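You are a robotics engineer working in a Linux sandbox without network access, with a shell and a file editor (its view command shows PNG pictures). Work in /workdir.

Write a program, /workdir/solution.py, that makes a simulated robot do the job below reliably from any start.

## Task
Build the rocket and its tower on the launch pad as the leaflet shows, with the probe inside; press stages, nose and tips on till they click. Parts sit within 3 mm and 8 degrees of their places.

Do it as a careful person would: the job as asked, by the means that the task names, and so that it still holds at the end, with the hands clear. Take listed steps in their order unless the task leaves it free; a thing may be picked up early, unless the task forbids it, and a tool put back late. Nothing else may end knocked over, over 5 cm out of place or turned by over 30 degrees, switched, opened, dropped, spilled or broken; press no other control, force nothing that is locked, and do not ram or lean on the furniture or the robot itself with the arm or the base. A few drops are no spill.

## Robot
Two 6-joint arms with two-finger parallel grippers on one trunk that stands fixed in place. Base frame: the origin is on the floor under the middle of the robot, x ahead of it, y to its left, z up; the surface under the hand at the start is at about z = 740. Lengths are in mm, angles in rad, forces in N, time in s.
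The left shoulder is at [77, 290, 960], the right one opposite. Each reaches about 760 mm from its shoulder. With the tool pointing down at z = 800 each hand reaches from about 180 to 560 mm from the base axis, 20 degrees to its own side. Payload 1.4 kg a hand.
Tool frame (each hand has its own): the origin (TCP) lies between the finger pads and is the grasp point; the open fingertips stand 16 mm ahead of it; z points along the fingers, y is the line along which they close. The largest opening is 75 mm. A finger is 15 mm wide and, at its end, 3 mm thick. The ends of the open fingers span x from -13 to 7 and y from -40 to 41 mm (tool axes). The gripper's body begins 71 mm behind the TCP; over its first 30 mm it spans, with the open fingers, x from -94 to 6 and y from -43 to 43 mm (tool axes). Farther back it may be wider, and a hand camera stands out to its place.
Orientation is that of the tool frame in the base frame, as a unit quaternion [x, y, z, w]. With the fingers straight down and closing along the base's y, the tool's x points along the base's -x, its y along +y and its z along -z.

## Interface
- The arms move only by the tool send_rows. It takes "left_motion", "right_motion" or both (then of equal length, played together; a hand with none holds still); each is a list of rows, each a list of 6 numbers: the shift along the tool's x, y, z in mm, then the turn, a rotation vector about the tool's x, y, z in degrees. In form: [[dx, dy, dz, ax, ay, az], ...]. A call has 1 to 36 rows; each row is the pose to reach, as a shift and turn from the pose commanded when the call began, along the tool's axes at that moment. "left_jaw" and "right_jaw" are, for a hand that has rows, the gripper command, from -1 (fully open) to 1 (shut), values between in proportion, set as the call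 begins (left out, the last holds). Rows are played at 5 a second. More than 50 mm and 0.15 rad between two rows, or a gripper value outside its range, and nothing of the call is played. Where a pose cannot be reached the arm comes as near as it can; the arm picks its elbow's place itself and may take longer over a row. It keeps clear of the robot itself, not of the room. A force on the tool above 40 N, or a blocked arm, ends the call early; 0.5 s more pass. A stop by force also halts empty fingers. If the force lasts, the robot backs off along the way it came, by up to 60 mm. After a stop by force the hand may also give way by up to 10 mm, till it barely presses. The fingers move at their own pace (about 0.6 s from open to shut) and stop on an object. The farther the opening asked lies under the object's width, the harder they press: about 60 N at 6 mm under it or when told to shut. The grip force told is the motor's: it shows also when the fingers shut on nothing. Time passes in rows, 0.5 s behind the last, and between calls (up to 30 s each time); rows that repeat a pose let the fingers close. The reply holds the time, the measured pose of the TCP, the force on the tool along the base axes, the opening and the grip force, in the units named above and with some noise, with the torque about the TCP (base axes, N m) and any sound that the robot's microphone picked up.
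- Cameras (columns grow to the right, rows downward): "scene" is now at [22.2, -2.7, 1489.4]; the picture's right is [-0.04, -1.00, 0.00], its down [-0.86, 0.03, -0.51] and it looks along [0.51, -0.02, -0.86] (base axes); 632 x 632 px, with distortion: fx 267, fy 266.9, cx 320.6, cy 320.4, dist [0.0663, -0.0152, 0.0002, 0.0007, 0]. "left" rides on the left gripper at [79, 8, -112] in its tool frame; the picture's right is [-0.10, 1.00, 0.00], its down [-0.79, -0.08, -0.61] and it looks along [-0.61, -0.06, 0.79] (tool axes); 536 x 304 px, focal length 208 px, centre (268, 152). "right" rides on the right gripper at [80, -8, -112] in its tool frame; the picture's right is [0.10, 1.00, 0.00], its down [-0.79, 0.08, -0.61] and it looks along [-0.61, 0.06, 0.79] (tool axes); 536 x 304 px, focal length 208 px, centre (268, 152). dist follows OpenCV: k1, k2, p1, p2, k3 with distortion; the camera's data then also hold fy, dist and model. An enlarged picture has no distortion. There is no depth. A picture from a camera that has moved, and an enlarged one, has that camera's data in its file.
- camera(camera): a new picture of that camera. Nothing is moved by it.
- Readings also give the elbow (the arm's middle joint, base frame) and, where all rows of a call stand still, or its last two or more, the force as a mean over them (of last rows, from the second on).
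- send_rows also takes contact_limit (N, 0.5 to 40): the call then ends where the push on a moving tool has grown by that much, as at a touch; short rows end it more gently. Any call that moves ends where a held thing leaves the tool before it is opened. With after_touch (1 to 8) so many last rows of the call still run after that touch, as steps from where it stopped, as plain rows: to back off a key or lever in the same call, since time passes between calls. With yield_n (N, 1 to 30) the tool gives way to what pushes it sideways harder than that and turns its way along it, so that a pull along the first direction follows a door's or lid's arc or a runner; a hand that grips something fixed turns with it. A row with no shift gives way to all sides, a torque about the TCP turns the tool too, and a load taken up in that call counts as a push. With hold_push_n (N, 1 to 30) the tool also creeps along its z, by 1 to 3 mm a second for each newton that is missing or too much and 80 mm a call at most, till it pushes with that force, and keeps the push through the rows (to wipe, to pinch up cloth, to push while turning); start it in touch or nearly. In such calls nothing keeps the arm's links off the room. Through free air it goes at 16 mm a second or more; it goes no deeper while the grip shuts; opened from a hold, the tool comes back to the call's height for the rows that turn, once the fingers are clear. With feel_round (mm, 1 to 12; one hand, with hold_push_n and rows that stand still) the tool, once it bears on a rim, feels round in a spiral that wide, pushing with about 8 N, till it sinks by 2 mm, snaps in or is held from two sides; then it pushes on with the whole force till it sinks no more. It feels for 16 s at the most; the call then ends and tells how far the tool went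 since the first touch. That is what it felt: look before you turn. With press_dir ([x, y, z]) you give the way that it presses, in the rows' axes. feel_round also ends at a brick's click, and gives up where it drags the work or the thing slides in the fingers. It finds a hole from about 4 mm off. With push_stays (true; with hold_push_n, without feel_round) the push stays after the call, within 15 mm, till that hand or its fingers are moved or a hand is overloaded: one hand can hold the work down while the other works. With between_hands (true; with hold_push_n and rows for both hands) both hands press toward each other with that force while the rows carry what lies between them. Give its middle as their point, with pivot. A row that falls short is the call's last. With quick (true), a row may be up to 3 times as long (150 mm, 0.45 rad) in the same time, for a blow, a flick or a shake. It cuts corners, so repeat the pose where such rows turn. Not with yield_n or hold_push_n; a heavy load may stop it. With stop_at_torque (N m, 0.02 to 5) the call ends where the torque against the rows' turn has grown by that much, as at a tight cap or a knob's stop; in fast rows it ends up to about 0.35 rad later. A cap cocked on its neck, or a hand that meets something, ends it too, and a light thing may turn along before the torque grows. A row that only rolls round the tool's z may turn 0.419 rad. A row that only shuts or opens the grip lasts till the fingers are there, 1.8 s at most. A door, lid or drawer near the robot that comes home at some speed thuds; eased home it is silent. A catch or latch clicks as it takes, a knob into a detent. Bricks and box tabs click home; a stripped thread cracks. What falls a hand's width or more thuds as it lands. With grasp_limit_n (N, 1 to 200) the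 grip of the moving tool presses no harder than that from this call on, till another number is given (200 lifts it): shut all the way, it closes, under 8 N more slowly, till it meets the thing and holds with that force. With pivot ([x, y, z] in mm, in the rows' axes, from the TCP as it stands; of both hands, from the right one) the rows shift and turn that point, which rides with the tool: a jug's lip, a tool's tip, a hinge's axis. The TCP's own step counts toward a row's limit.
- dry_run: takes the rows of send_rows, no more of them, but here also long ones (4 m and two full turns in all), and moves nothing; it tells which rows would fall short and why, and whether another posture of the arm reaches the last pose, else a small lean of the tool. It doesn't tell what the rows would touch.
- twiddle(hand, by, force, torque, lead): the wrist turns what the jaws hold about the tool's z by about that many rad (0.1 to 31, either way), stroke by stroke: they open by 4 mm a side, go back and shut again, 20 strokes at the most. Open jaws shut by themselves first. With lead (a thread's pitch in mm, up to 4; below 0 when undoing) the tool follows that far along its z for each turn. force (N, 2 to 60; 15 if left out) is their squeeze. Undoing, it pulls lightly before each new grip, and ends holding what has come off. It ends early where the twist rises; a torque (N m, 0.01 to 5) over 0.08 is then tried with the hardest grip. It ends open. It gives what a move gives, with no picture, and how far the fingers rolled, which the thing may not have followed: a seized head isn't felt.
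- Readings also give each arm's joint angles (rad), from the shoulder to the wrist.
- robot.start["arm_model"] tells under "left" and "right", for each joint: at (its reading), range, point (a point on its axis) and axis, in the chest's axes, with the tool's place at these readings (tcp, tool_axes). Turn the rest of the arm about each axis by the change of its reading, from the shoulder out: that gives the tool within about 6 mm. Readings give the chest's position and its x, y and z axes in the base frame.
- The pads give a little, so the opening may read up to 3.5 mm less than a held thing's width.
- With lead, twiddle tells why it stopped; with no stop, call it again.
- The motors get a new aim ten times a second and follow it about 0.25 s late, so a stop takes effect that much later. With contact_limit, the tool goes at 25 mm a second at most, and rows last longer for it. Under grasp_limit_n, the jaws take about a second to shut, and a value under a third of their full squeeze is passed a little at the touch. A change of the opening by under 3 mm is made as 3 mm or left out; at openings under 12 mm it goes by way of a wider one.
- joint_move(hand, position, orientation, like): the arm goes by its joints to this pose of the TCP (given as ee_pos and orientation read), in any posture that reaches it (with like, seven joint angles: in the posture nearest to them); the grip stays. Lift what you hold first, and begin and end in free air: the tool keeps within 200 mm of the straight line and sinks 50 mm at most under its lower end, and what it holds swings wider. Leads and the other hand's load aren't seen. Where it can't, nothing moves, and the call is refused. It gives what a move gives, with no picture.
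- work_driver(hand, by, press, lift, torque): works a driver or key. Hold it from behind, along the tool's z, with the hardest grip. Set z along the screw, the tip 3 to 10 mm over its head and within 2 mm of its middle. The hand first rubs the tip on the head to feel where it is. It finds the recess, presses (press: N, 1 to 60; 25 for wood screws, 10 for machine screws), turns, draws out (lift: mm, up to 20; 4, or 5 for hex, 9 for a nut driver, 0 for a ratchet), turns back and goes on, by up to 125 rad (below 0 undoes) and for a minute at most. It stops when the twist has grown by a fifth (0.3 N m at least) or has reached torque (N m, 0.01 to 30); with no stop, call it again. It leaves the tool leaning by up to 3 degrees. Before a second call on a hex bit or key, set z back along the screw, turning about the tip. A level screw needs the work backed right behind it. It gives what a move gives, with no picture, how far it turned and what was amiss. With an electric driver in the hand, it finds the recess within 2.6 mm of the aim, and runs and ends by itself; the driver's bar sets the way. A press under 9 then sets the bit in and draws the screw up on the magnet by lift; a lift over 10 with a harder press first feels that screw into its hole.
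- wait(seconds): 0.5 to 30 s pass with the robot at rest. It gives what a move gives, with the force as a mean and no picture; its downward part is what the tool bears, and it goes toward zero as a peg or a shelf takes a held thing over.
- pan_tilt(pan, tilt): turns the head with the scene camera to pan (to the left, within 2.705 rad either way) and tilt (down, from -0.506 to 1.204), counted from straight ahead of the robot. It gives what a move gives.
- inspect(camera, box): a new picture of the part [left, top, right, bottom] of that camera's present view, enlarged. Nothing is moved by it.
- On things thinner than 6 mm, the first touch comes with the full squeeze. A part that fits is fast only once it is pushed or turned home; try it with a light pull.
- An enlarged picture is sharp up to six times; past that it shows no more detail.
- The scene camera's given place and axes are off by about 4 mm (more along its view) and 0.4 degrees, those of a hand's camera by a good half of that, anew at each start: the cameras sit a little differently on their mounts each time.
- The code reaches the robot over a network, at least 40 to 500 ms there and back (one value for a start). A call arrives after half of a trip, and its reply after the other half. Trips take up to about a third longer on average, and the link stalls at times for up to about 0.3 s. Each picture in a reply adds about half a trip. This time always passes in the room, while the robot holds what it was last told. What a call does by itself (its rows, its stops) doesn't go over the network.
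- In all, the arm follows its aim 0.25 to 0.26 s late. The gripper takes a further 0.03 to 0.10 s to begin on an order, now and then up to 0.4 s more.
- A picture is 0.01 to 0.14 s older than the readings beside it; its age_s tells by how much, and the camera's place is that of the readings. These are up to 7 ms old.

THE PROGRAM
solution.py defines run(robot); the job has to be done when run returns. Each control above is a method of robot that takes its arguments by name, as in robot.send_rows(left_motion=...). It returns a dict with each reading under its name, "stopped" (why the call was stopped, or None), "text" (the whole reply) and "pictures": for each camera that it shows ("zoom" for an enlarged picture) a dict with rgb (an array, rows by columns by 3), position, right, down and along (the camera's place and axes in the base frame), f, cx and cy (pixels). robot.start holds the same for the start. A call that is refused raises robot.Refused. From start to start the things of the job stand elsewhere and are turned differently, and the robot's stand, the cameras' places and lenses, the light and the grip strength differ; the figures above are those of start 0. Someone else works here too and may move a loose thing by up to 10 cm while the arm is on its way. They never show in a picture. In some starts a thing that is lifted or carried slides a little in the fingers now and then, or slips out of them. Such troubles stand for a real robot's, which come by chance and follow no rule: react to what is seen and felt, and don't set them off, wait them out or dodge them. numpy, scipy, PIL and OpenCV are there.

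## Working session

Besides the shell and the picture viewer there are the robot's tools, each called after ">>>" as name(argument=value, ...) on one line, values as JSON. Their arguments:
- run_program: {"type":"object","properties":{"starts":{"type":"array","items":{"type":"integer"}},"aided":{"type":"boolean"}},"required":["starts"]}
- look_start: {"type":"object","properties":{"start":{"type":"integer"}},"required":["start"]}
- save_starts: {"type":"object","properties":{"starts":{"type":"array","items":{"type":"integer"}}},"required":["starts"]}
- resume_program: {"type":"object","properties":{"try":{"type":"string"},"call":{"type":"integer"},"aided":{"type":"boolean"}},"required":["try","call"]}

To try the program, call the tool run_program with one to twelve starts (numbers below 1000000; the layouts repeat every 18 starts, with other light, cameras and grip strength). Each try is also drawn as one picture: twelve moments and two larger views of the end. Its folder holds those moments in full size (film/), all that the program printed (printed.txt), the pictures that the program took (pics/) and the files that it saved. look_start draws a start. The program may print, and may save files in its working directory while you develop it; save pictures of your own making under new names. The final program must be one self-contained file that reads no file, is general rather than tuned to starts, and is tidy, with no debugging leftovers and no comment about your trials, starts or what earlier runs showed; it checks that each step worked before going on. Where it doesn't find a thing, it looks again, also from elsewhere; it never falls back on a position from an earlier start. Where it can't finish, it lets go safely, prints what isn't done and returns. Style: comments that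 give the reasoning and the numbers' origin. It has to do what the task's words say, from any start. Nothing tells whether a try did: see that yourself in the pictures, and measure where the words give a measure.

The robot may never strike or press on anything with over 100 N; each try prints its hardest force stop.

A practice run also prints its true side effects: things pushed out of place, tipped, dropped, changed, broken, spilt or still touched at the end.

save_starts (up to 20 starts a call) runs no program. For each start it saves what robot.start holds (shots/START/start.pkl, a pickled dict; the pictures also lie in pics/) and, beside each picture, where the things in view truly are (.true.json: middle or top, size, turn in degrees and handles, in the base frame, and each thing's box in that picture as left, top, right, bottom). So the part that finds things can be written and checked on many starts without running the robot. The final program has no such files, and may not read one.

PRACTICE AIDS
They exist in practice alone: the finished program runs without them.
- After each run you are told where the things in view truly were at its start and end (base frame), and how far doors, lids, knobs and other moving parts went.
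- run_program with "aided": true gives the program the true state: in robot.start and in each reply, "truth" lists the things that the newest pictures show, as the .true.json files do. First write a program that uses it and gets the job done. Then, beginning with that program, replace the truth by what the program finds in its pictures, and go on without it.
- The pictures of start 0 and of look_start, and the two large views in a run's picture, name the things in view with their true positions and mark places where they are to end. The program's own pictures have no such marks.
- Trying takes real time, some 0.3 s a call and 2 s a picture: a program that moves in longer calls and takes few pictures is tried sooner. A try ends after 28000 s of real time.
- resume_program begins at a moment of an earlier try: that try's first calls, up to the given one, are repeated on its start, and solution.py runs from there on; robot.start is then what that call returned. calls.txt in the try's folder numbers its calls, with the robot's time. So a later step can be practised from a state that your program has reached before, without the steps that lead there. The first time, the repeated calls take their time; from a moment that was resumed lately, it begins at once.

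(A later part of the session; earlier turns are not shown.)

```bash
cd /workdir; sed -n 520,545p src/p9_job.py; cat src/p6_arm.py; cat hooks.py
```

```text
                if shaken:
                    shaken = False
                    self.recover(step)
                elif not self.accept(step):
                    DEV.checkpoint(self)  # dev
                    self.moves[step] += 1
                    self.advance(step)
            except Setback as setback:
                DEV.log('!! SETBACK', setback)  # dev
                print('Setback:', setback)
                if self.attempt and not isinstance(setback, Mishap):
                    self.troubles.append(self.attempt)
                self.moves[step] += self.attempt is None
                shaken = True

    def finish(self):
        for arm in self.arms:
            self.park(arm)
        undone = [STEPS[step][0].name for step in self.open_steps()]
        print('Not done: ' + ', '.join(undone) if undone else 'The rocket and its tower are built.')

# ---------------------------------------------------------------------------
# An arm: where its tool truly is, and how to bring it somewhere against the joints' friction
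# ---------------------------------------------------------------------------

STIFFNESS = np.array([80, 80, 80, 20, 10, 10.0])            # N m/rad: torque told over the joint's lag
FRICTION = np.array([0.55, 0.5, 1.0, 0.75, 0.72, 0.68]) * DEG   # lead that keeps an unloaded joint moving
FRICTION_PER_LOAD = np.array([0, 0.09, 0, 0.4, 0, 0]) * DEG     # more of it for each N m
STEP_SCATTER = np.array([0.12, 0.25, 0.3, 0.18, 0.1, 0.11]) * DEG   # a joint sticks and slips by this much
GIVE = np.array([0, 0.04, 0.03, 0.45, 0.5, 0]) * DEG        # the link behind a motor sags so much a N m
PLAY = np.array([0.16, 0.04, 0.01, 0.02, 0.06, 0.06]) * DEG     # and trails it by so much when driven
DRIFT = np.array([0.1, 0.06, 0.06, 0.12, 0.1, 0.1]) * DEG   # what these leave unexplained
JOINT_SETS = np.array(list(itertools.product((0.0, 1.0), repeat=6)))


def friction(q):
    return FRICTION + FRICTION_PER_LOAD * np.abs(gravity_torques(q))


def shortfall(q):
    """As the elbow nears straight, the hand truly stays behind its reading, toward the shoulder. This gives
    the way (..., 3) and the share of that, which falls to a third with each 11 degrees of bend."""
    places = joint_frames(q)[..., :3, 3]
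    bend = np.abs(q[..., 2:3] + np.arctan2(LINKS[2, 0], LINKS[2, 2]))
    return unit(places[..., 1, :] - places[..., 3, :]) * np.exp(-bend / (11 * DEG))


class Setback(Exception):
    """Something is not as expected: the table has to be looked at again before the next try."""


class Mishap(Setback):
    """A setback that says nothing against the way that was chosen."""


class Arm:
    """In the filter it has its shortfall, and four errors a joint: zero, give, play and a drift that fades with travel."""

    def __init__(self, robot, belief, name):
        self.robot, self.belief, self.name = robot, belief, name
        self.side = 1 if name == 'left' else -1
        self.base = shift(60, 300 * self.side, 960)
        self.shoulder = Frame(belief, None, self.base, spread((0.3, 0.7, 0.1), 3.5))
        self.errors = np.array([np.zeros(6), GIVE, PLAY, np.zeros(6)])
        self.short = 8.0
        self.slot = belief.enrol(self, 25)
        belief.reset(self.slot, np.diag(np.r_[10, np.array([1.2, 1.2, 1.2, 2.5, 2.5, 2.5]) * DEG, 0.6 * GIVE,
                                              0.5 * PLAY, DRIFT] ** 2))
        self.stickiness = np.ones((2, 6))       # a factor on the friction, learnt for each way of turning
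        self.in_step, self.calls = True, 0      # is `aim` the commanded pose? for how many calls has it been?
        self.q = self.aim = None
        self.held = self.width = None           # the body in the hand, and the opening that goes with it
        self.sound = self.slipped = False       # is the hold fit to seat it? has it given way?
        self.clicks = 0
        self.take_readings(robot.start)
        self.view = Picture(robot.start['pictures'][name])
        self.mount = inverse(self.base @ forward(self.q)) @ self.view.given
        self.mount_samples = 1
        self.camera = Frame(belief, self, self.mount, spread(0.3, 2.0))
        self.park = np.array([1.2 * self.side, -0.15, 0.15, -0.25, 0, 0])

    # -- where it is --

    def correct(self, step):
        self.short += step[0]
        self.errors += step[1:].reshape(4, 6)

    def error_terms(self, q, lead):
        return np.array([np.ones(6), gravity_torques(q), -np.clip(lead / (0.25 * DEG), -1, 1), np.ones(6)])

    def true_joints(self):
        return self.q + (self.errors * self.error_terms(self.q, self.aim - self.q)).sum(0)

    def root(self):
        return self.shoulder.world() @ shift(*self.short * shortfall(self.q))

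    def world(self):
        return self.root() @ forward(self.true_joints())

    def world_screws(self):
        return adjoint(self.root()) @ screws(self.true_joints())

    def jacobian(self):
        J = self.shoulder.jacobian()
        J[:, self.slot] = np.c_[np.r_[0, 0, 0, shortfall(self.q)],
                                np.tile(self.world_screws(), 4) * self.error_terms(self.q, self.aim - self.q).ravel()]
        return J

    def joints_for(self, T):
        """The readings at which the tool truly has the poses T; NaN where it cannot."""
        T = inverse(self.shoulder.world()) @ T
        T[..., :3, 3] -= max(self.short, 0) * shortfall(backward(T))
        q = backward(T)
        if q.ndim == 1 and np.isfinite(q).all():
            return q - (self.errors * self.error_terms(q, 0 * q)).sum(0)
        return q - self.errors[0]

    def set_joints(self, q, read_pose):
        """The pose that is read is finer than the joints' three decimals, and refines them."""
        T = self.base @ forward(q)
        J = adjoint(inverse(T) @ self.base) @ screws(q) / spread(0.05, 0.1)[:, None]
        miss = twist_of(inverse(T) @ read_pose) / spread(0.05, 0.1)
        q = q + np.linalg.solve(J.T @ J + np.eye(6) / (0.05 * DEG) ** 2, J.T @ miss)
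        if self.q is None:
            self.aim = q
        else:
            # The first joint crosses its play within half a degree; the rest changes with the posture.
            moved = np.abs(q - self.q)
            keep = np.exp(-moved.max() / (25 * DEG) - moved / (np.array([1, 6, 6, 3, 3, 3]) * DEG))
            drift = slice(self.slot.stop - 6, self.slot.stop)
            self.errors[3] *= keep
            self.belief.P[drift] *= keep[:, None]
            self.belief.P[:, drift] *= keep
            self.belief.P[drift, drift] += np.diag((1 - keep ** 2) * DRIFT ** 2)
            short = self.slot.start
            self.belief.P[short, short] += (1 - keep[2]) * max(6 ** 2 - self.belief.P[short, short], 0)
        self.q = q

    def take_readings(self, reply):
        a = reply[self.name + '_joint angles']
        q = np.array([-self.side * a[0], a[1], a[3] - np.pi / 2, a[4] - np.pi / 2,
                      self.side * (a[5] - np.pi / 2), self.side * a[6]])
        self.set_joints(q, pose(Rotation.from_quat(reply[self.name + '_orientation']).as_matrix(),
                                reply[self.name + '_ee_pos']))
        self.opening = reply[self.name + '_gripper_width']
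        self.listen(reply)

    def listen(self, reply):
        self.clicks += any(line.startswith('heard') and ('snap' in line or 'click' in line)
                           for line in reply['text'].splitlines())
        DEV.reply(self, reply)  # dev

    def loosen(self, angle):
        """Under a push the links give by more than is reckoned with."""
        drift = slice(self.slot.stop - 6, self.slot.stop)
        self.belief.P[drift, drift] += angle ** 2 * np.eye(6)

    def picture(self, box=None):
        """A picture from the hand. Its pose is the freshest reading of the arm."""
        reply = self.robot.inspect(camera=self.name, box=box) if box else self.robot.camera(camera=self.name)
        picture = Picture(reply['pictures']['zoom' if box else self.name])
        self.listen(reply)
        self.mount_samples += 1
        seen = inverse(self.base @ forward(self.q) @ self.mount) @ picture.given
        self.mount = self.mount @ small_pose(twist_of(seen) / self.mount_samples)
        self.set_joints(self.q, picture.given @ inverse(self.mount))
        return picture

    def own_shapes(self, tool):
        """What the hand's camera sees of the hand."""
        return [(shape, tool @ shift(0, side * self.opening / 2, 0))
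                for shape, side in zip(FINGER_SHAPES, (1, -1))] + [(PALM_SHAPE, tool)]

    # -- moving it --

    def send(self, aims, **options):
        """Plays joint aims as rows, with more rows put in where a step is too long for one. False if it was stopped."""
        path, last = [], self.aim
        for aim in np.clip(aims, Q_MIN - [0, 0, 0.06, 0, 0, 0], Q_MAX):
            step = twist_of(inverse(forward(last)) @ forward(aim))
            n = int(max(np.linalg.norm(step[:3]) / 0.135, np.linalg.norm(step[3:]) / 45) / (3 if 'quick' in options else 1)) + 1
            path += [last + (aim - last) * (k + 1) / n for k in range(n)]
            last = aim
        for k in range(0, len(path), 36):
            rows = [twist_of(T) for T in inverse(forward(self.aim)) @ forward(path[k:k + 36])]
            DEV.extra = (self.name, self.q, self.aim, np.array(path[k:k + 36]))  # dev
            reply = self.robot.send_rows(**{self.name + '_motion': [[*map(float, r[3:]), *map(float, r[:3] / DEG)]
                                                                    for r in rows]}, **options)
            self.aim, self.calls = path[k:k + 36][-1], self.calls + 1
            self.take_readings(reply)
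            if reply['stopped'] or 'out of reach' in reply['text']:
                self.aim, self.in_step = self.q, False
                self.resync()
                if self.held and 'left the tool' in str(reply['stopped']):
                    self.slipped = True
                    raise Mishap(f'the {self.held.kind.name} has slipped out')
                return False
        return True

    def resync(self):
        """Sets the commanded pose anew, by joint_move: after a stop it is not known, and rows, which are
        all relative, let it stray by a millimetre in some hundred calls. An elbow that has come
        too near to straight is bent again by drawing the hand in."""
        q = self.q
        if q[2] < Q_MIN[2]:
            q = backward(shift(*-3 * unit(joint_frames(q)[3, :3, 3])) @ forward(q))
        T = self.base @ forward(q)
        like = [-self.side * q[0], q[1], 0, q[2] + np.pi / 2, q[3] + np.pi / 2, self.side * q[4] + np.pi / 2, self.side * q[5]]
        try:
            reply = self.robot.joint_move(hand=self.name, position=T[:3, 3].tolist(), like=[*map(float, like)],
                                          orientation=Rotation.from_matrix(T[:3, :3]).as_quat().tolist())
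        except self.robot.Refused as refusal:  # dev
            DEV.log('    !! refused', refusal)  # dev
            return  # dev
        except self.robot.Refused:
            return
        self.aim, self.in_step, self.calls = q, True, 0
        self.take_readings(reply)

    def lead(self, q, way):
        """How far the aim has to run ahead of joints that turn this way (+1, -1 or 0)."""
        return way * friction(q) * np.where(way > 0, *self.stickiness)

    def follow(self, waypoints, step, free=True, **options):
        """Goes through joint waypoints at `step` mm a row (one number, or one a waypoint), speeding up and
        slowing down gently. Where the way is `free`, how short it falls corrects the leads."""
        points = np.vstack([self.q, np.clip(waypoints, Q_MIN, Q_MAX)])
        dense = np.vstack([np.linspace(a, b, 8, endpoint=False) for a, b in itertools.pairwise(points)] + [points[-1]])
        tools = forward(dense)
        strides = np.maximum(np.linalg.norm(np.diff(tools[:, :3, 3], axis=0), axis=1),
                             np.linalg.norm(np.diff(tools[:, :3, :3], axis=0), axis=(1, 2)) * 220) + 1e-9
        along = np.cumsum(strides) - strides / 2
        limits = np.repeat(np.broadcast_to(step, len(waypoints)), 8) ** 2.0
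        limits[[0, -1]] = np.minimum(limits[[0, -1]], [0.4 * limits[0], 16])
        # From row to row the pace changes by 7 mm at most.
        pace = np.sqrt((limits + 14 * np.abs(along - along[:, None])).min(1))
        rows = np.r_[0, np.cumsum(strides / pace)]
        times = np.linspace(0, rows[-1], int(rows[-1]) + 2)[1:]
        path = np.array([np.interp(times, rows, joint) for joint in dense.T]).T
        aims, way, reached = [], np.zeros(6), self.q
        for q, ahead in zip(path, np.vstack([path[1:], path[-1:]])):
            starts = np.abs(ahead - reached) > 0.06 * DEG
            way = np.where(starts, np.sign(ahead - reached), way)
            reached = np.where(starts, q, reached)
            aims.append(q + self.lead(q, way))
        start, goal = self.q, points[-1]
        # At rest the joints are left unloaded, but for the first one: it stays on one side of its play.
        rest = np.zeros(6)
        rest[0] = 0.25 * DEG * (way[0] or np.sign(self.aim[0] - self.q[0]))
        if not self.send(aims + [aims[-1], goal + rest], **options):
            raise Setback(f'the {self.name} arm was stopped on its way')
        if not self.in_step or np.linalg.norm(twist_of(inverse(forward(goal)) @ forward(self.q)) / spread(6, 30)) > 1:
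            self.in_step = False
            self.resync()
            raise Setback(f'the {self.name} arm did not get where it was sent')
        if free:
            self.learn(way * (np.abs(goal - start) > 0.06 * DEG), start, goal)

    def learn(self, way, start, goal):
        """A joint that fell short needs more lead; one that did not even start, at least 0.2 degrees more."""
        short = np.clip((goal - self.q) * way, -0.5 * DEG, 0.6 * DEG)
        stuck = np.abs(self.q - start) < np.minimum(0.3 * np.abs(goal - start), 0.15 * DEG)
        more = 0.4 * np.where(stuck, np.maximum(short, 0.5 * DEG), short) / friction(goal)
        self.stickiness = np.clip(self.stickiness + more * [way > 0, way < 0], 0.4, 2.5)

    def joints_above(self, T, height):
        """The joints for the highest pose, up to `height` mm over T, that the arm reaches."""
        for h in np.arange(height, -3, -3):
            q = self.joints_for(shift(0, 0, h) @ T)
            if np.isfinite(q).all() and (q > Q_MIN).all() and (q < Q_MAX).all():
                return q
        raise Setback(f'the {self.name} arm does not reach')

    def line_to(self, T, step=15.0, free=True):
        """Moves the tool straight to a pose, or as far toward it as the arm reaches."""
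        start = self.world()
        twist = twist_of(inverse(start) @ T)
        n = int(np.linalg.norm(twist[3:]) / 8) + 1
        path = np.array([self.joints_for(start @ small_pose(twist * (k + 1) / n)) for k in range(n)])
        path = path[((path > Q_MIN - 0.03) & (path < Q_MAX + 0.03)).all(1)]
        if len(path):
            self.follow(path, step, free)

    def miss(self, T, point):
        """The turn and the shift of a point of the tool (base axes) that would bring it to T,
        and what each joint does toward them."""
        now = self.world()
        place = apply(now, point)
        turn = Rotation.from_matrix(T[:3, :3] @ now[:3, :3].T).as_rotvec()
        return np.r_[turn, apply(T, point) - place], adjoint(shift(*-place)) @ self.world_screws()

    def nudge(self, miss, J, weigh):
        """One small correction; True if none is needed. `weigh` takes a miss to multiples of what
        is allowed. Each joint that moves adds its scatter, so the best set of joints is sought."""
        miss, J = weigh @ miss, weigh @ J
        if miss @ miss < 1:
            return True
        lever = (J * J).sum(0)
        sets = J * JOINT_SETS[:, None]
        steps = np.linalg.solve(sets.transpose(0, 2, 1) @ sets + np.diag(1e-4 * lever + 0.05 / DEG ** 2),
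                                (miss @ sets)[..., None])[..., 0]
        cost = ((miss - steps @ J.T) ** 2).sum(1) + 0.5 * JOINT_SETS @ (lever * STEP_SCATTER ** 2)
        step = steps[1 + cost[1:].argmin()]
        self.follow([self.q + np.where(step == 0, 0, np.sign(step) * np.maximum(np.abs(step), 0.1 * DEG))], 15.0)
        return False

    def jaw(self, opening):
        """The option of send_rows that sets an opening (mm; 0 squeezes)."""
        return {self.name + '_jaw': float(np.clip(1 - 2 * opening / FULL_OPENING, -1, 1))}

    def grip(self, opening):
        self.send([self.aim], **self.jaw(opening))

    def push(self, q, force, point, jab=False):
        """Aims so far beyond the joints q that their springs put a pure force (N, base axes) on a point of
        the tool. It comes and goes in small steps, since the joints do not all follow equally fast."""
        J = adjoint(shift(*-apply(self.world(), point))) @ self.world_screws()
        aim = q + J[3:].T @ force / 1000 * (1 / STIFFNESS + GIVE)
        if jab:
            return self.send([aim] * 3, quick=True)
        rows = int(np.linalg.norm(J[3:] @ (aim - self.aim)) / 7) + 2
        return self.send([*np.linspace(self.aim, aim, rows + 1)[1:], aim])


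import pickle,time,os,traceback
from PIL import Image
class Dev:
    n=0;t0=time.time();f=None;save=True;plans=0;last=None
    def log(s,*a):
        if s.f is None: s.f=open('log.txt','w');np.set_printoptions(precision=2,suppress=True,linewidth=190)
        print(*[round(float(x),2) if isinstance(x,(float,np.floating)) else x for x in a],file=s.f,flush=True)
    def clock(s): return round(time.time()-s.t0)
    def reply(s,arm,r):
        if arm.name+'_contact_force' in r: s.last=r
        for l in r['text'].split('\n'):
            if l.startswith(('heard','stopped')): s.log('    !!',l)
    def checkpoint(s,job):
        os.makedirs('ck',exist_ok=True);G=globals();names={id(v):k for k,v in G.items() if isinstance(v,(type,Kind))}
        class P(pickle.Pickler):
            def persistent_id(p,o):
                if o is job.robot: return 'ROBOT'
                if isinstance(o,Picture): o.blurred={};o.rgb=o.rgb[:1,:1]
                return names.get(id(o)) if isinstance(o,Kind) or (isinstance(o,type) and o.__module__==Kind.__module__) else None
        with open('ck/%d.pkl'%s.calls,'wb') as f: P(f).dump(job)
    def restore(s,path,robot):
        G=globals()
        class U(pickle.Unpickler):
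            def persistent_load(u,k): return robot if k=='ROBOT' else G[k]
        if robot is not None: robot.n=s.calls=int(os.path.basename(path)[:-4])
        return U(open(path,'rb')).load()
    def force(s,arm): return s.last[arm.name+'_contact_force']
    def plan(s,plan,tiles):
        s.plans+=1
        if s.plans==1: pickle.dump([dict(rgb=t.rgb.astype('u1'),f=t.f,cx=t.centre[0]+.5,cy=t.centre[1]+.5,position=t.given[:3,3],right=t.given[:3,0],down=t.given[:3,1],along=t.given[:3,2]) for t in tiles],open('tiles.pkl','wb'))
    def observed(s,job,pic,camera,bodies):
        s.n+=1
        s.log('      pic',s.n,' '.join('%s:%d/%.2f/%.1f'%(b.kind.name[:4]+b.kind.name[-1],*b.last) for b in bodies if getattr(b,'last',(0,))[0]))
        truth=getattr(job.robot,'truth',None)
        if truth:
            for b in bodies[-1:]:
                if getattr(b,'last',(0,))[0] and len(bodies)<25:
                    c=apply(b.world(),b.kind.shape.centre)
                    t=min(truth,key=lambda t:np.linalg.norm(c-t['centre']))
                    if np.linalg.norm(c-t['centre'])<15: s.log('      pic err',b.kind.name,c-t['centre'],'tilt',np.degrees(np.arccos(min(b.world()[2,2],1))),t['tilt'])
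        if not s.save: return
        arm=camera.parent
        if arm and not np.abs(pic.turn-np.eye(4)).any():
            pickle.dump(dict(n=s.n,pic=s.pics,cam=camera.world()@pic.turn,tool=arm.world(),opening=arm.opening,bodies=[(b.kind.name,b.world(),b.built,b is arm.held,getattr(b,'last',None) if b in bodies else None) for b in job.bodies()]),s.sf);s.sf.flush()
        th=job.things(camera.parent);E=Edges(pic,camera.world()@pic.turn,th,range(len(th)))
        im=pic.rgb.clip(0,255).astype('u1').copy()
        if len(E.pixel):
            off,st=E.match(2.5)
            for p,o,t in zip(E.pixel,off,st): cv2.circle(im,tuple(np.round(p*4).astype(int).tolist()),2,(0,255,0) if t>.2 and abs(o)<1.3 else (255,0,255),-1,cv2.LINE_AA,2)
        cv2.putText(im,str(s.n),(4,16),0,.5,(0,255,255))
        os.makedirs('ov',exist_ok=True);Image.fromarray(im).save('ov/%03d.jpg'%s.n,quality=88)
DEV=Dev()
class Spy:
    """Wraps the robot; keeps a trace of all calls and logs unusual reply lines."""
    STD=('clock','left_','right_','chest','head pan','left joints allow','right joints allow','heard','stopped','stops so far')
    def __init__(s,robot):
        s._r=robot;s.start=robot.start;s.Refused=robot.Refused;s.n=0;s.f=open('trace.pkl','wb');DEV.sf=open('scenes2.pkl','wb');DEV.pics=-1;s.truth=None
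    def __getattr__(s,name):
        fn=getattr(s._r,name)
        def call(**k):
            r=fn(**k);s.n+=1
            if 'truth' in r: s.truth=r['truth']
            odd=[l for l in r['text'].split('\n') if l.strip() and not l.startswith(s.STD)]
            if name in('camera','inspect'): DEV.pics+=1
            else:
                for l in odd: DEV.log('    ##',s.n,name,l[:260])
            pickle.dump((s.n,name,k,{a:b for a,b in r.items() if a!='pictures'},DEV.extra),s.f);s.f.flush();DEV.extra=None
            DEV.calls=s.n
            return r
        return call
DEV.extra=None;DEV.calls=0
```

```bash
cd /workdir; cat src/p4_parts.py | sed -n 1,193p; cat tmp/body_x.py
```

```text
# ---------------------------------------------------------------------------
# The parts. Sizes are read off enlarged pictures; each frame has its origin under the part
# as it stands in the rocket, and z up.
# ---------------------------------------------------------------------------

SPINS = [rot(2, a * DEG) for a in range(0, 360, 10)]


def grips(width, points, headings=(0,)):
    """Tool poses that pinch a part at each (x, z), at every lean about the closing line; higher up
    where the fingertips' corners (7 mm from the pinch each way) would come within 3.5 mm of its foot."""
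    return [(shift(x, 0, max(z, 3.5 + 7 * (np.cos(lean) + abs(np.sin(lean))))) @ rot(2, heading * DEG) @ rot(1, -lean)
             @ TOOL_DOWN @ shift(*-PINCH), width)
            for x, z in points for heading in headings for lean in np.arange(-180, 180, 7.5) * DEG]


def column(radius, top, x=0.0, y=0.0, half=(0.0, 0.0)):
    """An upright rounded box that a part fills: what the hand has to keep out of."""
    return (x, y, *half, radius, top)


def distances(points, room):
    """From each point (..., 3) to the nearest of some columns."""
    x, y, yaw, half_x, half_y, radius, top = room.astype(np.float32).T
    px, py, pz = np.moveaxis(points.astype(np.float32), -1, 0)[..., None]
    dx, dy, c, s = px - x, py - y, np.cos(yaw), np.sin(yaw)
    a, b = np.maximum(np.abs(c * dx + s * dy) - half_x, 0), np.maximum(np.abs(c * dy - s * dx) - half_y, 0)
    a, b = np.maximum(np.sqrt(a * a + b * b) - radius, 0), np.maximum(pz - top, 0)
    return np.sqrt((a * a + b * b).min(-1, initial=1e8))


def stud(radius, z0, z1, colour):
    return [(radius, z0, colour), (radius, z1 - 1, colour), (radius - 1, z1, colour), (0, z1, colour)]


class Kind:
    """One sort of thing. `alike` are the turns after which it is the same; `lying` are its
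    poses at rest on a table other than standing; `depth` is how far it slides into its seat.
    `makeshift` holds are good enough to bring it nearer, but not to fit it."""

    def __init__(self, name, solids, columns, holds=(), alike=(np.eye(4),), lying=(), depth=0.0, clicks=False,
                 makeshift=()):
        self.name, self.shape, self.columns = name, Shape(solids), np.array(columns, float)
        holds = [(G, width, sound) for group, sound in ((holds, True), (makeshift, False))
                 for G, width in group if self.fits_in_hand(G, width)]
        self.grips, self.widths, self.sound = (np.array([hold[k] for hold in holds]) for k in range(3))
        self.alike, self.round = np.array(alike), alike is SPINS
        self.depth, self.clicks = depth, clicks
        self.height = self.shape.corners[:, 2].max()
        self.rests = [np.eye(4)]
        for R in lying:
            self.rests.append(shift(*-apply(R, self.shape.centre)[:2], -apply(R, self.shape.corners)[:, 2].min()) @ R)

    def fits_in_hand(self, G, width):
        """Do only the fingers' inner faces touch the part?"""
        centres, radii = hand_balls(G[None], width + 1)
        gaps = distances(centres[0], self.room(np.eye(4))) - radii
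        return ((gaps > np.where(np.arange(len(radii)) < 2 * len(FINGER_BALLS), 0, 5)) | (centres[0, :, 2] < -radii - 5)).all()

    def nearest(self, T, goal):
        """T, turned by that one of the like turns which brings it nearest to `goal`."""
        return T @ self.alike[np.trace((inverse(goal) @ T @ self.alike)[:, :3, :3], axis1=1, axis2=2).argmax()]

    def room(self, T):
        """The columns that it fills at a pose, as (x, y, yaw, half length, half width, radius, top)."""
        if T[2, 2] > 0.97:
            c = self.columns
            return np.c_[apply(T, c[:, [0, 1, 5]])[:, :2], np.full(len(c), yaw_of(T)), c[:, 2:5], c[:, 5] + T[2, 3]]
        heading = np.arctan2(T[1, 2], T[0, 2])
        corners = apply(rot(2, -heading) @ T, self.shape.corners)
        low, high = corners.min(0), corners.max(0)
        return np.array([[*apply(rot(2, heading), (low + high) / 2)[:2], heading, *(high - low)[:2] / 2, 0, high[2]]])


class Assembly:
    """Things that stand on one another, as one upright kind with one shape."""
    rests = alike = [np.eye(4)]

    def __init__(self, things):
        self.things, self.shape = things, self
        self.corners = np.vstack([apply(T, shape.corners) for shape, T in things])
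        self.centre = (self.corners.min(0) + self.corners.max(0)) / 2
        self.radius = np.linalg.norm(self.corners - self.centre, axis=1).max() + 0.5

    def edges(self, eye):
        edges = [(shape.edges(apply(inverse(T), eye)), T) for shape, T in self.things]
        return (np.vstack([apply(T, points) for (points, _), T in edges]),
                np.vstack([along @ T[:3, :3].T for (_, along), T in edges]))

    def hit(self, eye, rays):
        hits = [(shape.hit(apply(inverse(T), eye), rays @ T[:3, :3]), T) for shape, T in self.things]
        return first_hit([(t, normal @ T[:3, :3].T, colour) for (t, normal, colour), T in hits])


def tail_solids():
    """A nozzle, a core with the stud, and four sectors whose lips form the T-slots."""
    solids = [Turned([(0, 0, 0), (18.7, 0, BLACK), (18, 15, BLACK), (24, 15, WHITE), (24, 20, WHITE),
                      (12.7, 20, WHITE)] + stud(12.7, 59.5, 68, WHITE)[1:]),
              prism([apply(Q, (13.1, y, 0))[:2] for Q in QUARTERS for y in (-4.4, 4.4)], (20, 59.5), WHITE)]
    arc = np.linspace(np.arcsin(4.4 / 24), np.arccos(4.4 / 24), 12)
    for Q in QUARTERS:
        solids.append(prism([*(24 * np.c_[np.cos(arc), np.sin(arc)]), (13.1, 4.4), (4.4, 13.1)], (20, 59.5), WHITE, Q))
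        solids += [prism([(20.4, 2.4 * s), (23.9, 2.4 * s), (23.6, 4.4 * s), (20.4, 4.4 * s)], (20, 58), WHITE, Q)
                   for s in (-1, 1)]
        solids.append(box((23.5, 23.8), (-2.4, 2.4), (20, 58), GREY, Q))    # the dark inside, as it shows between the lips
    return solids


PAD_TOP = 12.3
PINS = [apply(Q, (33.23, 33.23, 0))[:2] for Q in QUARTERS]
SOCKET_Y = 90.0
RACK_TOP = 6.0
RACK_ROWS = (-54, -18, 18, 54)
RACK_SLOTS = [shift(-23, y, RACK_TOP) for y in RACK_ROWS]
ON_SIDE = [rot(1, 90 * DEG)]

PAD = Kind('pad',
           [box((-73.6, 73.6), (-73.6, 111.7), (1.5, PAD_TOP), SLATE),
            box((-73.6, 73.6), (-73.6, 111.7), (0, 1.5), UNKNOWN), square_post(5.85, PAD_TOP, 25.6, 1, SLATE)]
           + [Turned([(0, PAD_TOP, 0)] + stud(3.75, PAD_TOP, 30, SLATE), pin) for pin in PINS]
           + [box((12.25, 16.8), (-16.8, 16.8), (PAD_TOP, 25), SLATE, shift(0, SOCKET_Y, 0) @ Q) for Q in QUARTERS],
           [column(0, PAD_TOP, 0, 19, (74, 93)), column(0, 26, half=(6, 6)), column(0, 25, 0, SOCKET_Y, (17, 17))]
           + [column(4, 30, *pin) for pin in PINS])
RACK = Kind('rack',
            [box((-25.3, 26.3), (-72, 72), (0, RACK_TOP), GREY)]
            + [box((-11.4, 22.5), (y + 2.7 * s, y + 6.4 * s), (RACK_TOP, 16), GREY) for y in RACK_ROWS for s in (-1, 1)],
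            [column(0, RACK_TOP, half=(26, 72))] + [column(0, 16, 5.5, y, (17, 6.4)) for y in RACK_ROWS])
TAIL = Kind('tail', tail_solids(), [column(24, 60), column(13, 68)],
            grips(48, [(0, 38)], (25, 35, 45, 55, 65)), QUARTERS, [rot(1, 90 * DEG) @ rot(2, 45 * DEG)], depth=13.6)
FIN = Kind('fin',
           [box((0, 5.9), (-4, 4), (0, 39), RED),
            Block([(x, y, z) for x, z in ((5.9, 0), (46, 0), (46, 13), (11, 39), (5.9, 39)) for y in (-2.05, 2.05)], RED)],
           [column(0, 39, 3, 0, (3, 4))] + [column(0, top, x, 0, (5, 2)) for x, top in ((11, 39), (21, 35), (31, 28), (41, 20))],
           grips(4.1, [(22, 23), (28, 22), (33, 21.5)], (0, 180)),
           lying=[rot(0, 88 * DEG), rot(0, -88 * DEG)], depth=40)
BOOSTER = Kind('booster',
               [Turned([(0, 0, 0), (10.9, 0, BLACK), (11, 18.8, BLACK), (12, 18.8, BLUE), (12, 53.9, BLUE),
                        (12, 59.1, WHITE), (12, 66, BLUE)] + stud(7.5, 66, 74, BLUE))],
               [column(12, 66), column(7.5, 74)], grips(24, [(0, 46), (0, 56)]), SPINS, ON_SIDE, depth=18)
TIP = Kind('tip',
           [Turned([(0, 0, 0), (12, 0, RED), (12, 8, RED), (10.5, 14.4, RED), (7.9, 20, RED), (3.9, 25, RED),
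                    (1.3, 28.2, RED), (0, 28.2, RED)])],
           [column(12, 14), column(9.5, 21), column(5, 29)], grips(24, [(0, 11.5)]), SPINS, [rot(1, 108 * DEG)],
           depth=8, clicks=True, makeshift=grips(24, [(0, 17), (0, 22)]))
LOWER_TANK = Kind('lower tank',
                  [Turned([(0, 0, 0), (24, 0, WHITE), (24, 30, WHITE), (24, 35, RED), (24, 37, WHITE),
                           (24, 42, RED), (24, 46, WHITE)] + stud(14.9, 46, 55, WHITE))],
                  [column(24, 46), column(15, 55)], grips(48, [(0, 22), (0, 32)]), SPINS, ON_SIDE,
                  depth=8.5, clicks=True)
COLLAR = Kind('collar',
              [Turned([(0, 0, 0), (24, 0, BLACK), (24, 8, BLACK), (20, 22, BLACK)] + stud(8.9, 22, 31, BLACK))],
              [column(24, 14), column(22, 22), column(9, 31)], grips(48, [(0, 11.5)]), SPINS, [rot(1, 106 * DEG)],
              depth=9, clicks=True)
UPPER_TANK = Kind('upper tank',
                  [Turned([(0, 0, 0), (20, 0, BLUE), (20, 19.9, BLUE), (20, 25.1, WHITE), (20, 30, BLUE)]
                          + stud(16.5, 30, 38, BLUE)[:3]
                          + [(12.4, 38, BLUE), (11.4, 37, BLUE), (11.4, 30, BLUE), (0, 30, BLUE)])],
                  [column(20, 30), column(16.6, 38)], grips(40, [(0, 15)]), SPINS, ON_SIDE, depth=9, clicks=True)
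PROBE = Kind('probe',
             [Turned([(0, 0, 0), (11, 0, GOLD), (11, 11.45, GOLD), (11, 16.5, NAVY), (11, 21.5, GOLD),
                      (3.5, 25.5, GLINT), (6.9, 29.5, GLINT), (7, 30.7, SILVER), (0, 30.7, SILVER)])],
             [column(11, 23), column(7, 31)], grips(22, [(0, 20), (0, 13)]), SPINS, ON_SIDE, depth=8)
NOSE = Kind('nose',
            [Turned([(0, 34, 0), (13.5, 34, UNKNOWN), (17, 21, GREY), (17, 1.3, GREY), (18.4, 0, WHITE), (20, 0, WHITE),
                     (20, 22, WHITE), (16.9, 34.1, WHITE), (12.8, 42.7, RED), (8.4, 50.2, RED), (2, 57, RED), (0, 57, RED)])],
            [column(20, 30), column(17, 41), column(11, 52), column(5, 57)], grips(40, [(0, 13)]), SPINS,
            [rot(1, 104.5 * DEG), rot(1, 114 * DEG)], depth=8, clicks=True)
TOWER = Kind('tower',
             [box((-12, 12), (-12, 12), (0, 11), YELLOW), box((-12, 12), (-12, 12), (135, 140), YELLOW),
              square_post(5, 140, 154, 1.3, YELLOW), box((-11.5, 11.5), (-11.5, 11.5), (11, 135), UNKNOWN)]
             + [box((10, 12), (10, 12), (11, 135), YELLOW, Q) for Q in QUARTERS],
             [column(0, 140, half=(12, 12)), column(0, 154, half=(5, 5))], grips(24, [(0, 85), (0, 102)]), QUARTERS,
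             ON_SIDE, depth=13)
TOWER_ARM = Kind('tower arm',
                 [box((5.35, 11), (-11, 11), (0, 12.45), YELLOW, Q) for Q in QUARTERS]
                 + [box((11, 66.1), (-6.85, 6.85), (0, 12), YELLOW)]
                 + [box((x, x + 5.05), (-7.1, 7.1), (1.3, 12.25), BLACK) for x in (38.25, 48.3, 58.35)],
                 [column(0, 13, half=(11, 11)), column(0, 12.3, 38.5, 0, (27.5, 7))],
                 grips(22, [(0, 11.5)], (0, 180)) + grips(14, [(26, 11.5), (45, 11.5)], (0, 180)),
                 lying=[rot(0, 90 * DEG), rot(0, -90 * DEG)], depth=14,
                 makeshift=grips(32, [(0, 11.5), (30, 11.5), (52, 11.5)], (-30, 30, 150, 210)))

# The leaflet, step by step: the part, the step that gave its seat (None: the pad), and its place there.
# Of like parts the far ones come first, so that the hand need not reach over the near ones.
STEPS = ([(TAIL, None, shift(0, 0, PAD_TOP))]
         + [(FIN, 0, QUARTERS[k] @ shift(13.6, 0, 19)) for k in (0, 1, 3, 2)]
         + [(BOOSTER, None, shift(*PINS[k], PAD_TOP)) for k in (0, 3, 1, 2)]
         + [(TIP, 5 + k, shift(0, 0, 66)) for k in range(4)]
         + [(LOWER_TANK, 0, shift(0, 0, 59.7)), (COLLAR, 13, shift(0, 0, 46)), (UPPER_TANK, 14, shift(0, 0, 22)),
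            (PROBE, 15, shift(0, 0, 30)), (NOSE, 15, shift(0, 0, 30)), (TOWER, None, shift(0, SOCKET_Y, PAD_TOP)),
            (TOWER_ARM, 18, shift(0, 0, 140) @ rot(2, -90 * DEG))])


def run(robot):
    job=DEV.restore('/workdir/runs/031_start41/ck/726.pkl',Spy(robot))
    arm=job.arms[0];body=arm.held;DEV.save=False
    fit=Fitting(job,arm,job.host(19),STEPS[19][2],0)
    fit.approach();fit.enter();fit.push(arm.q,0)
    job.head_picture(job.outline(fit.host))
    def show(what):
        tr=[(x['centre'],x['tilt']) for x in job.robot.truth if 'tower' in x['name']]
        DEV.log('XX',what,tr,arm.opening,(arm.q-q0)/DEG);return tr[1][0][1]
    q0=arm.q.copy();arm.held=None
    def turn(deg): arm.follow([arm.q+np.eye(6)[0]*deg*DEG],4.0,free=False)
    for pull,target in ((1.8,-56),(1.8,-55),(1.8,-53),(1.8,-50),(1.8,None),(None,-56),(None,-53),(1.8,-57),(1.2,-56),(2.2,-55)):
        DEV.log('XX trial',pull,target)
        y=show('start')
        if pull: turn(pull+(-56.5-y)/500/DEG);y=show('pulled')
        if target:
            for k in range(2):
                if abs(y-target)>0.6: turn((target-y)/500/DEG);y=show('back')
        arm.grip(44);arm.take_readings(job.robot.wait(seconds=3));y=show('RELEASED')
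        turn((q0[0]-arm.q[0])/DEG);arm.grip(0)
        if y>-59: turn(-0.6);show('tipped')
        else: pass
        arm.grip(44);turn((q0[0]-arm.q[0])/DEG);arm.grip(0)
    arm.grip(44)
```

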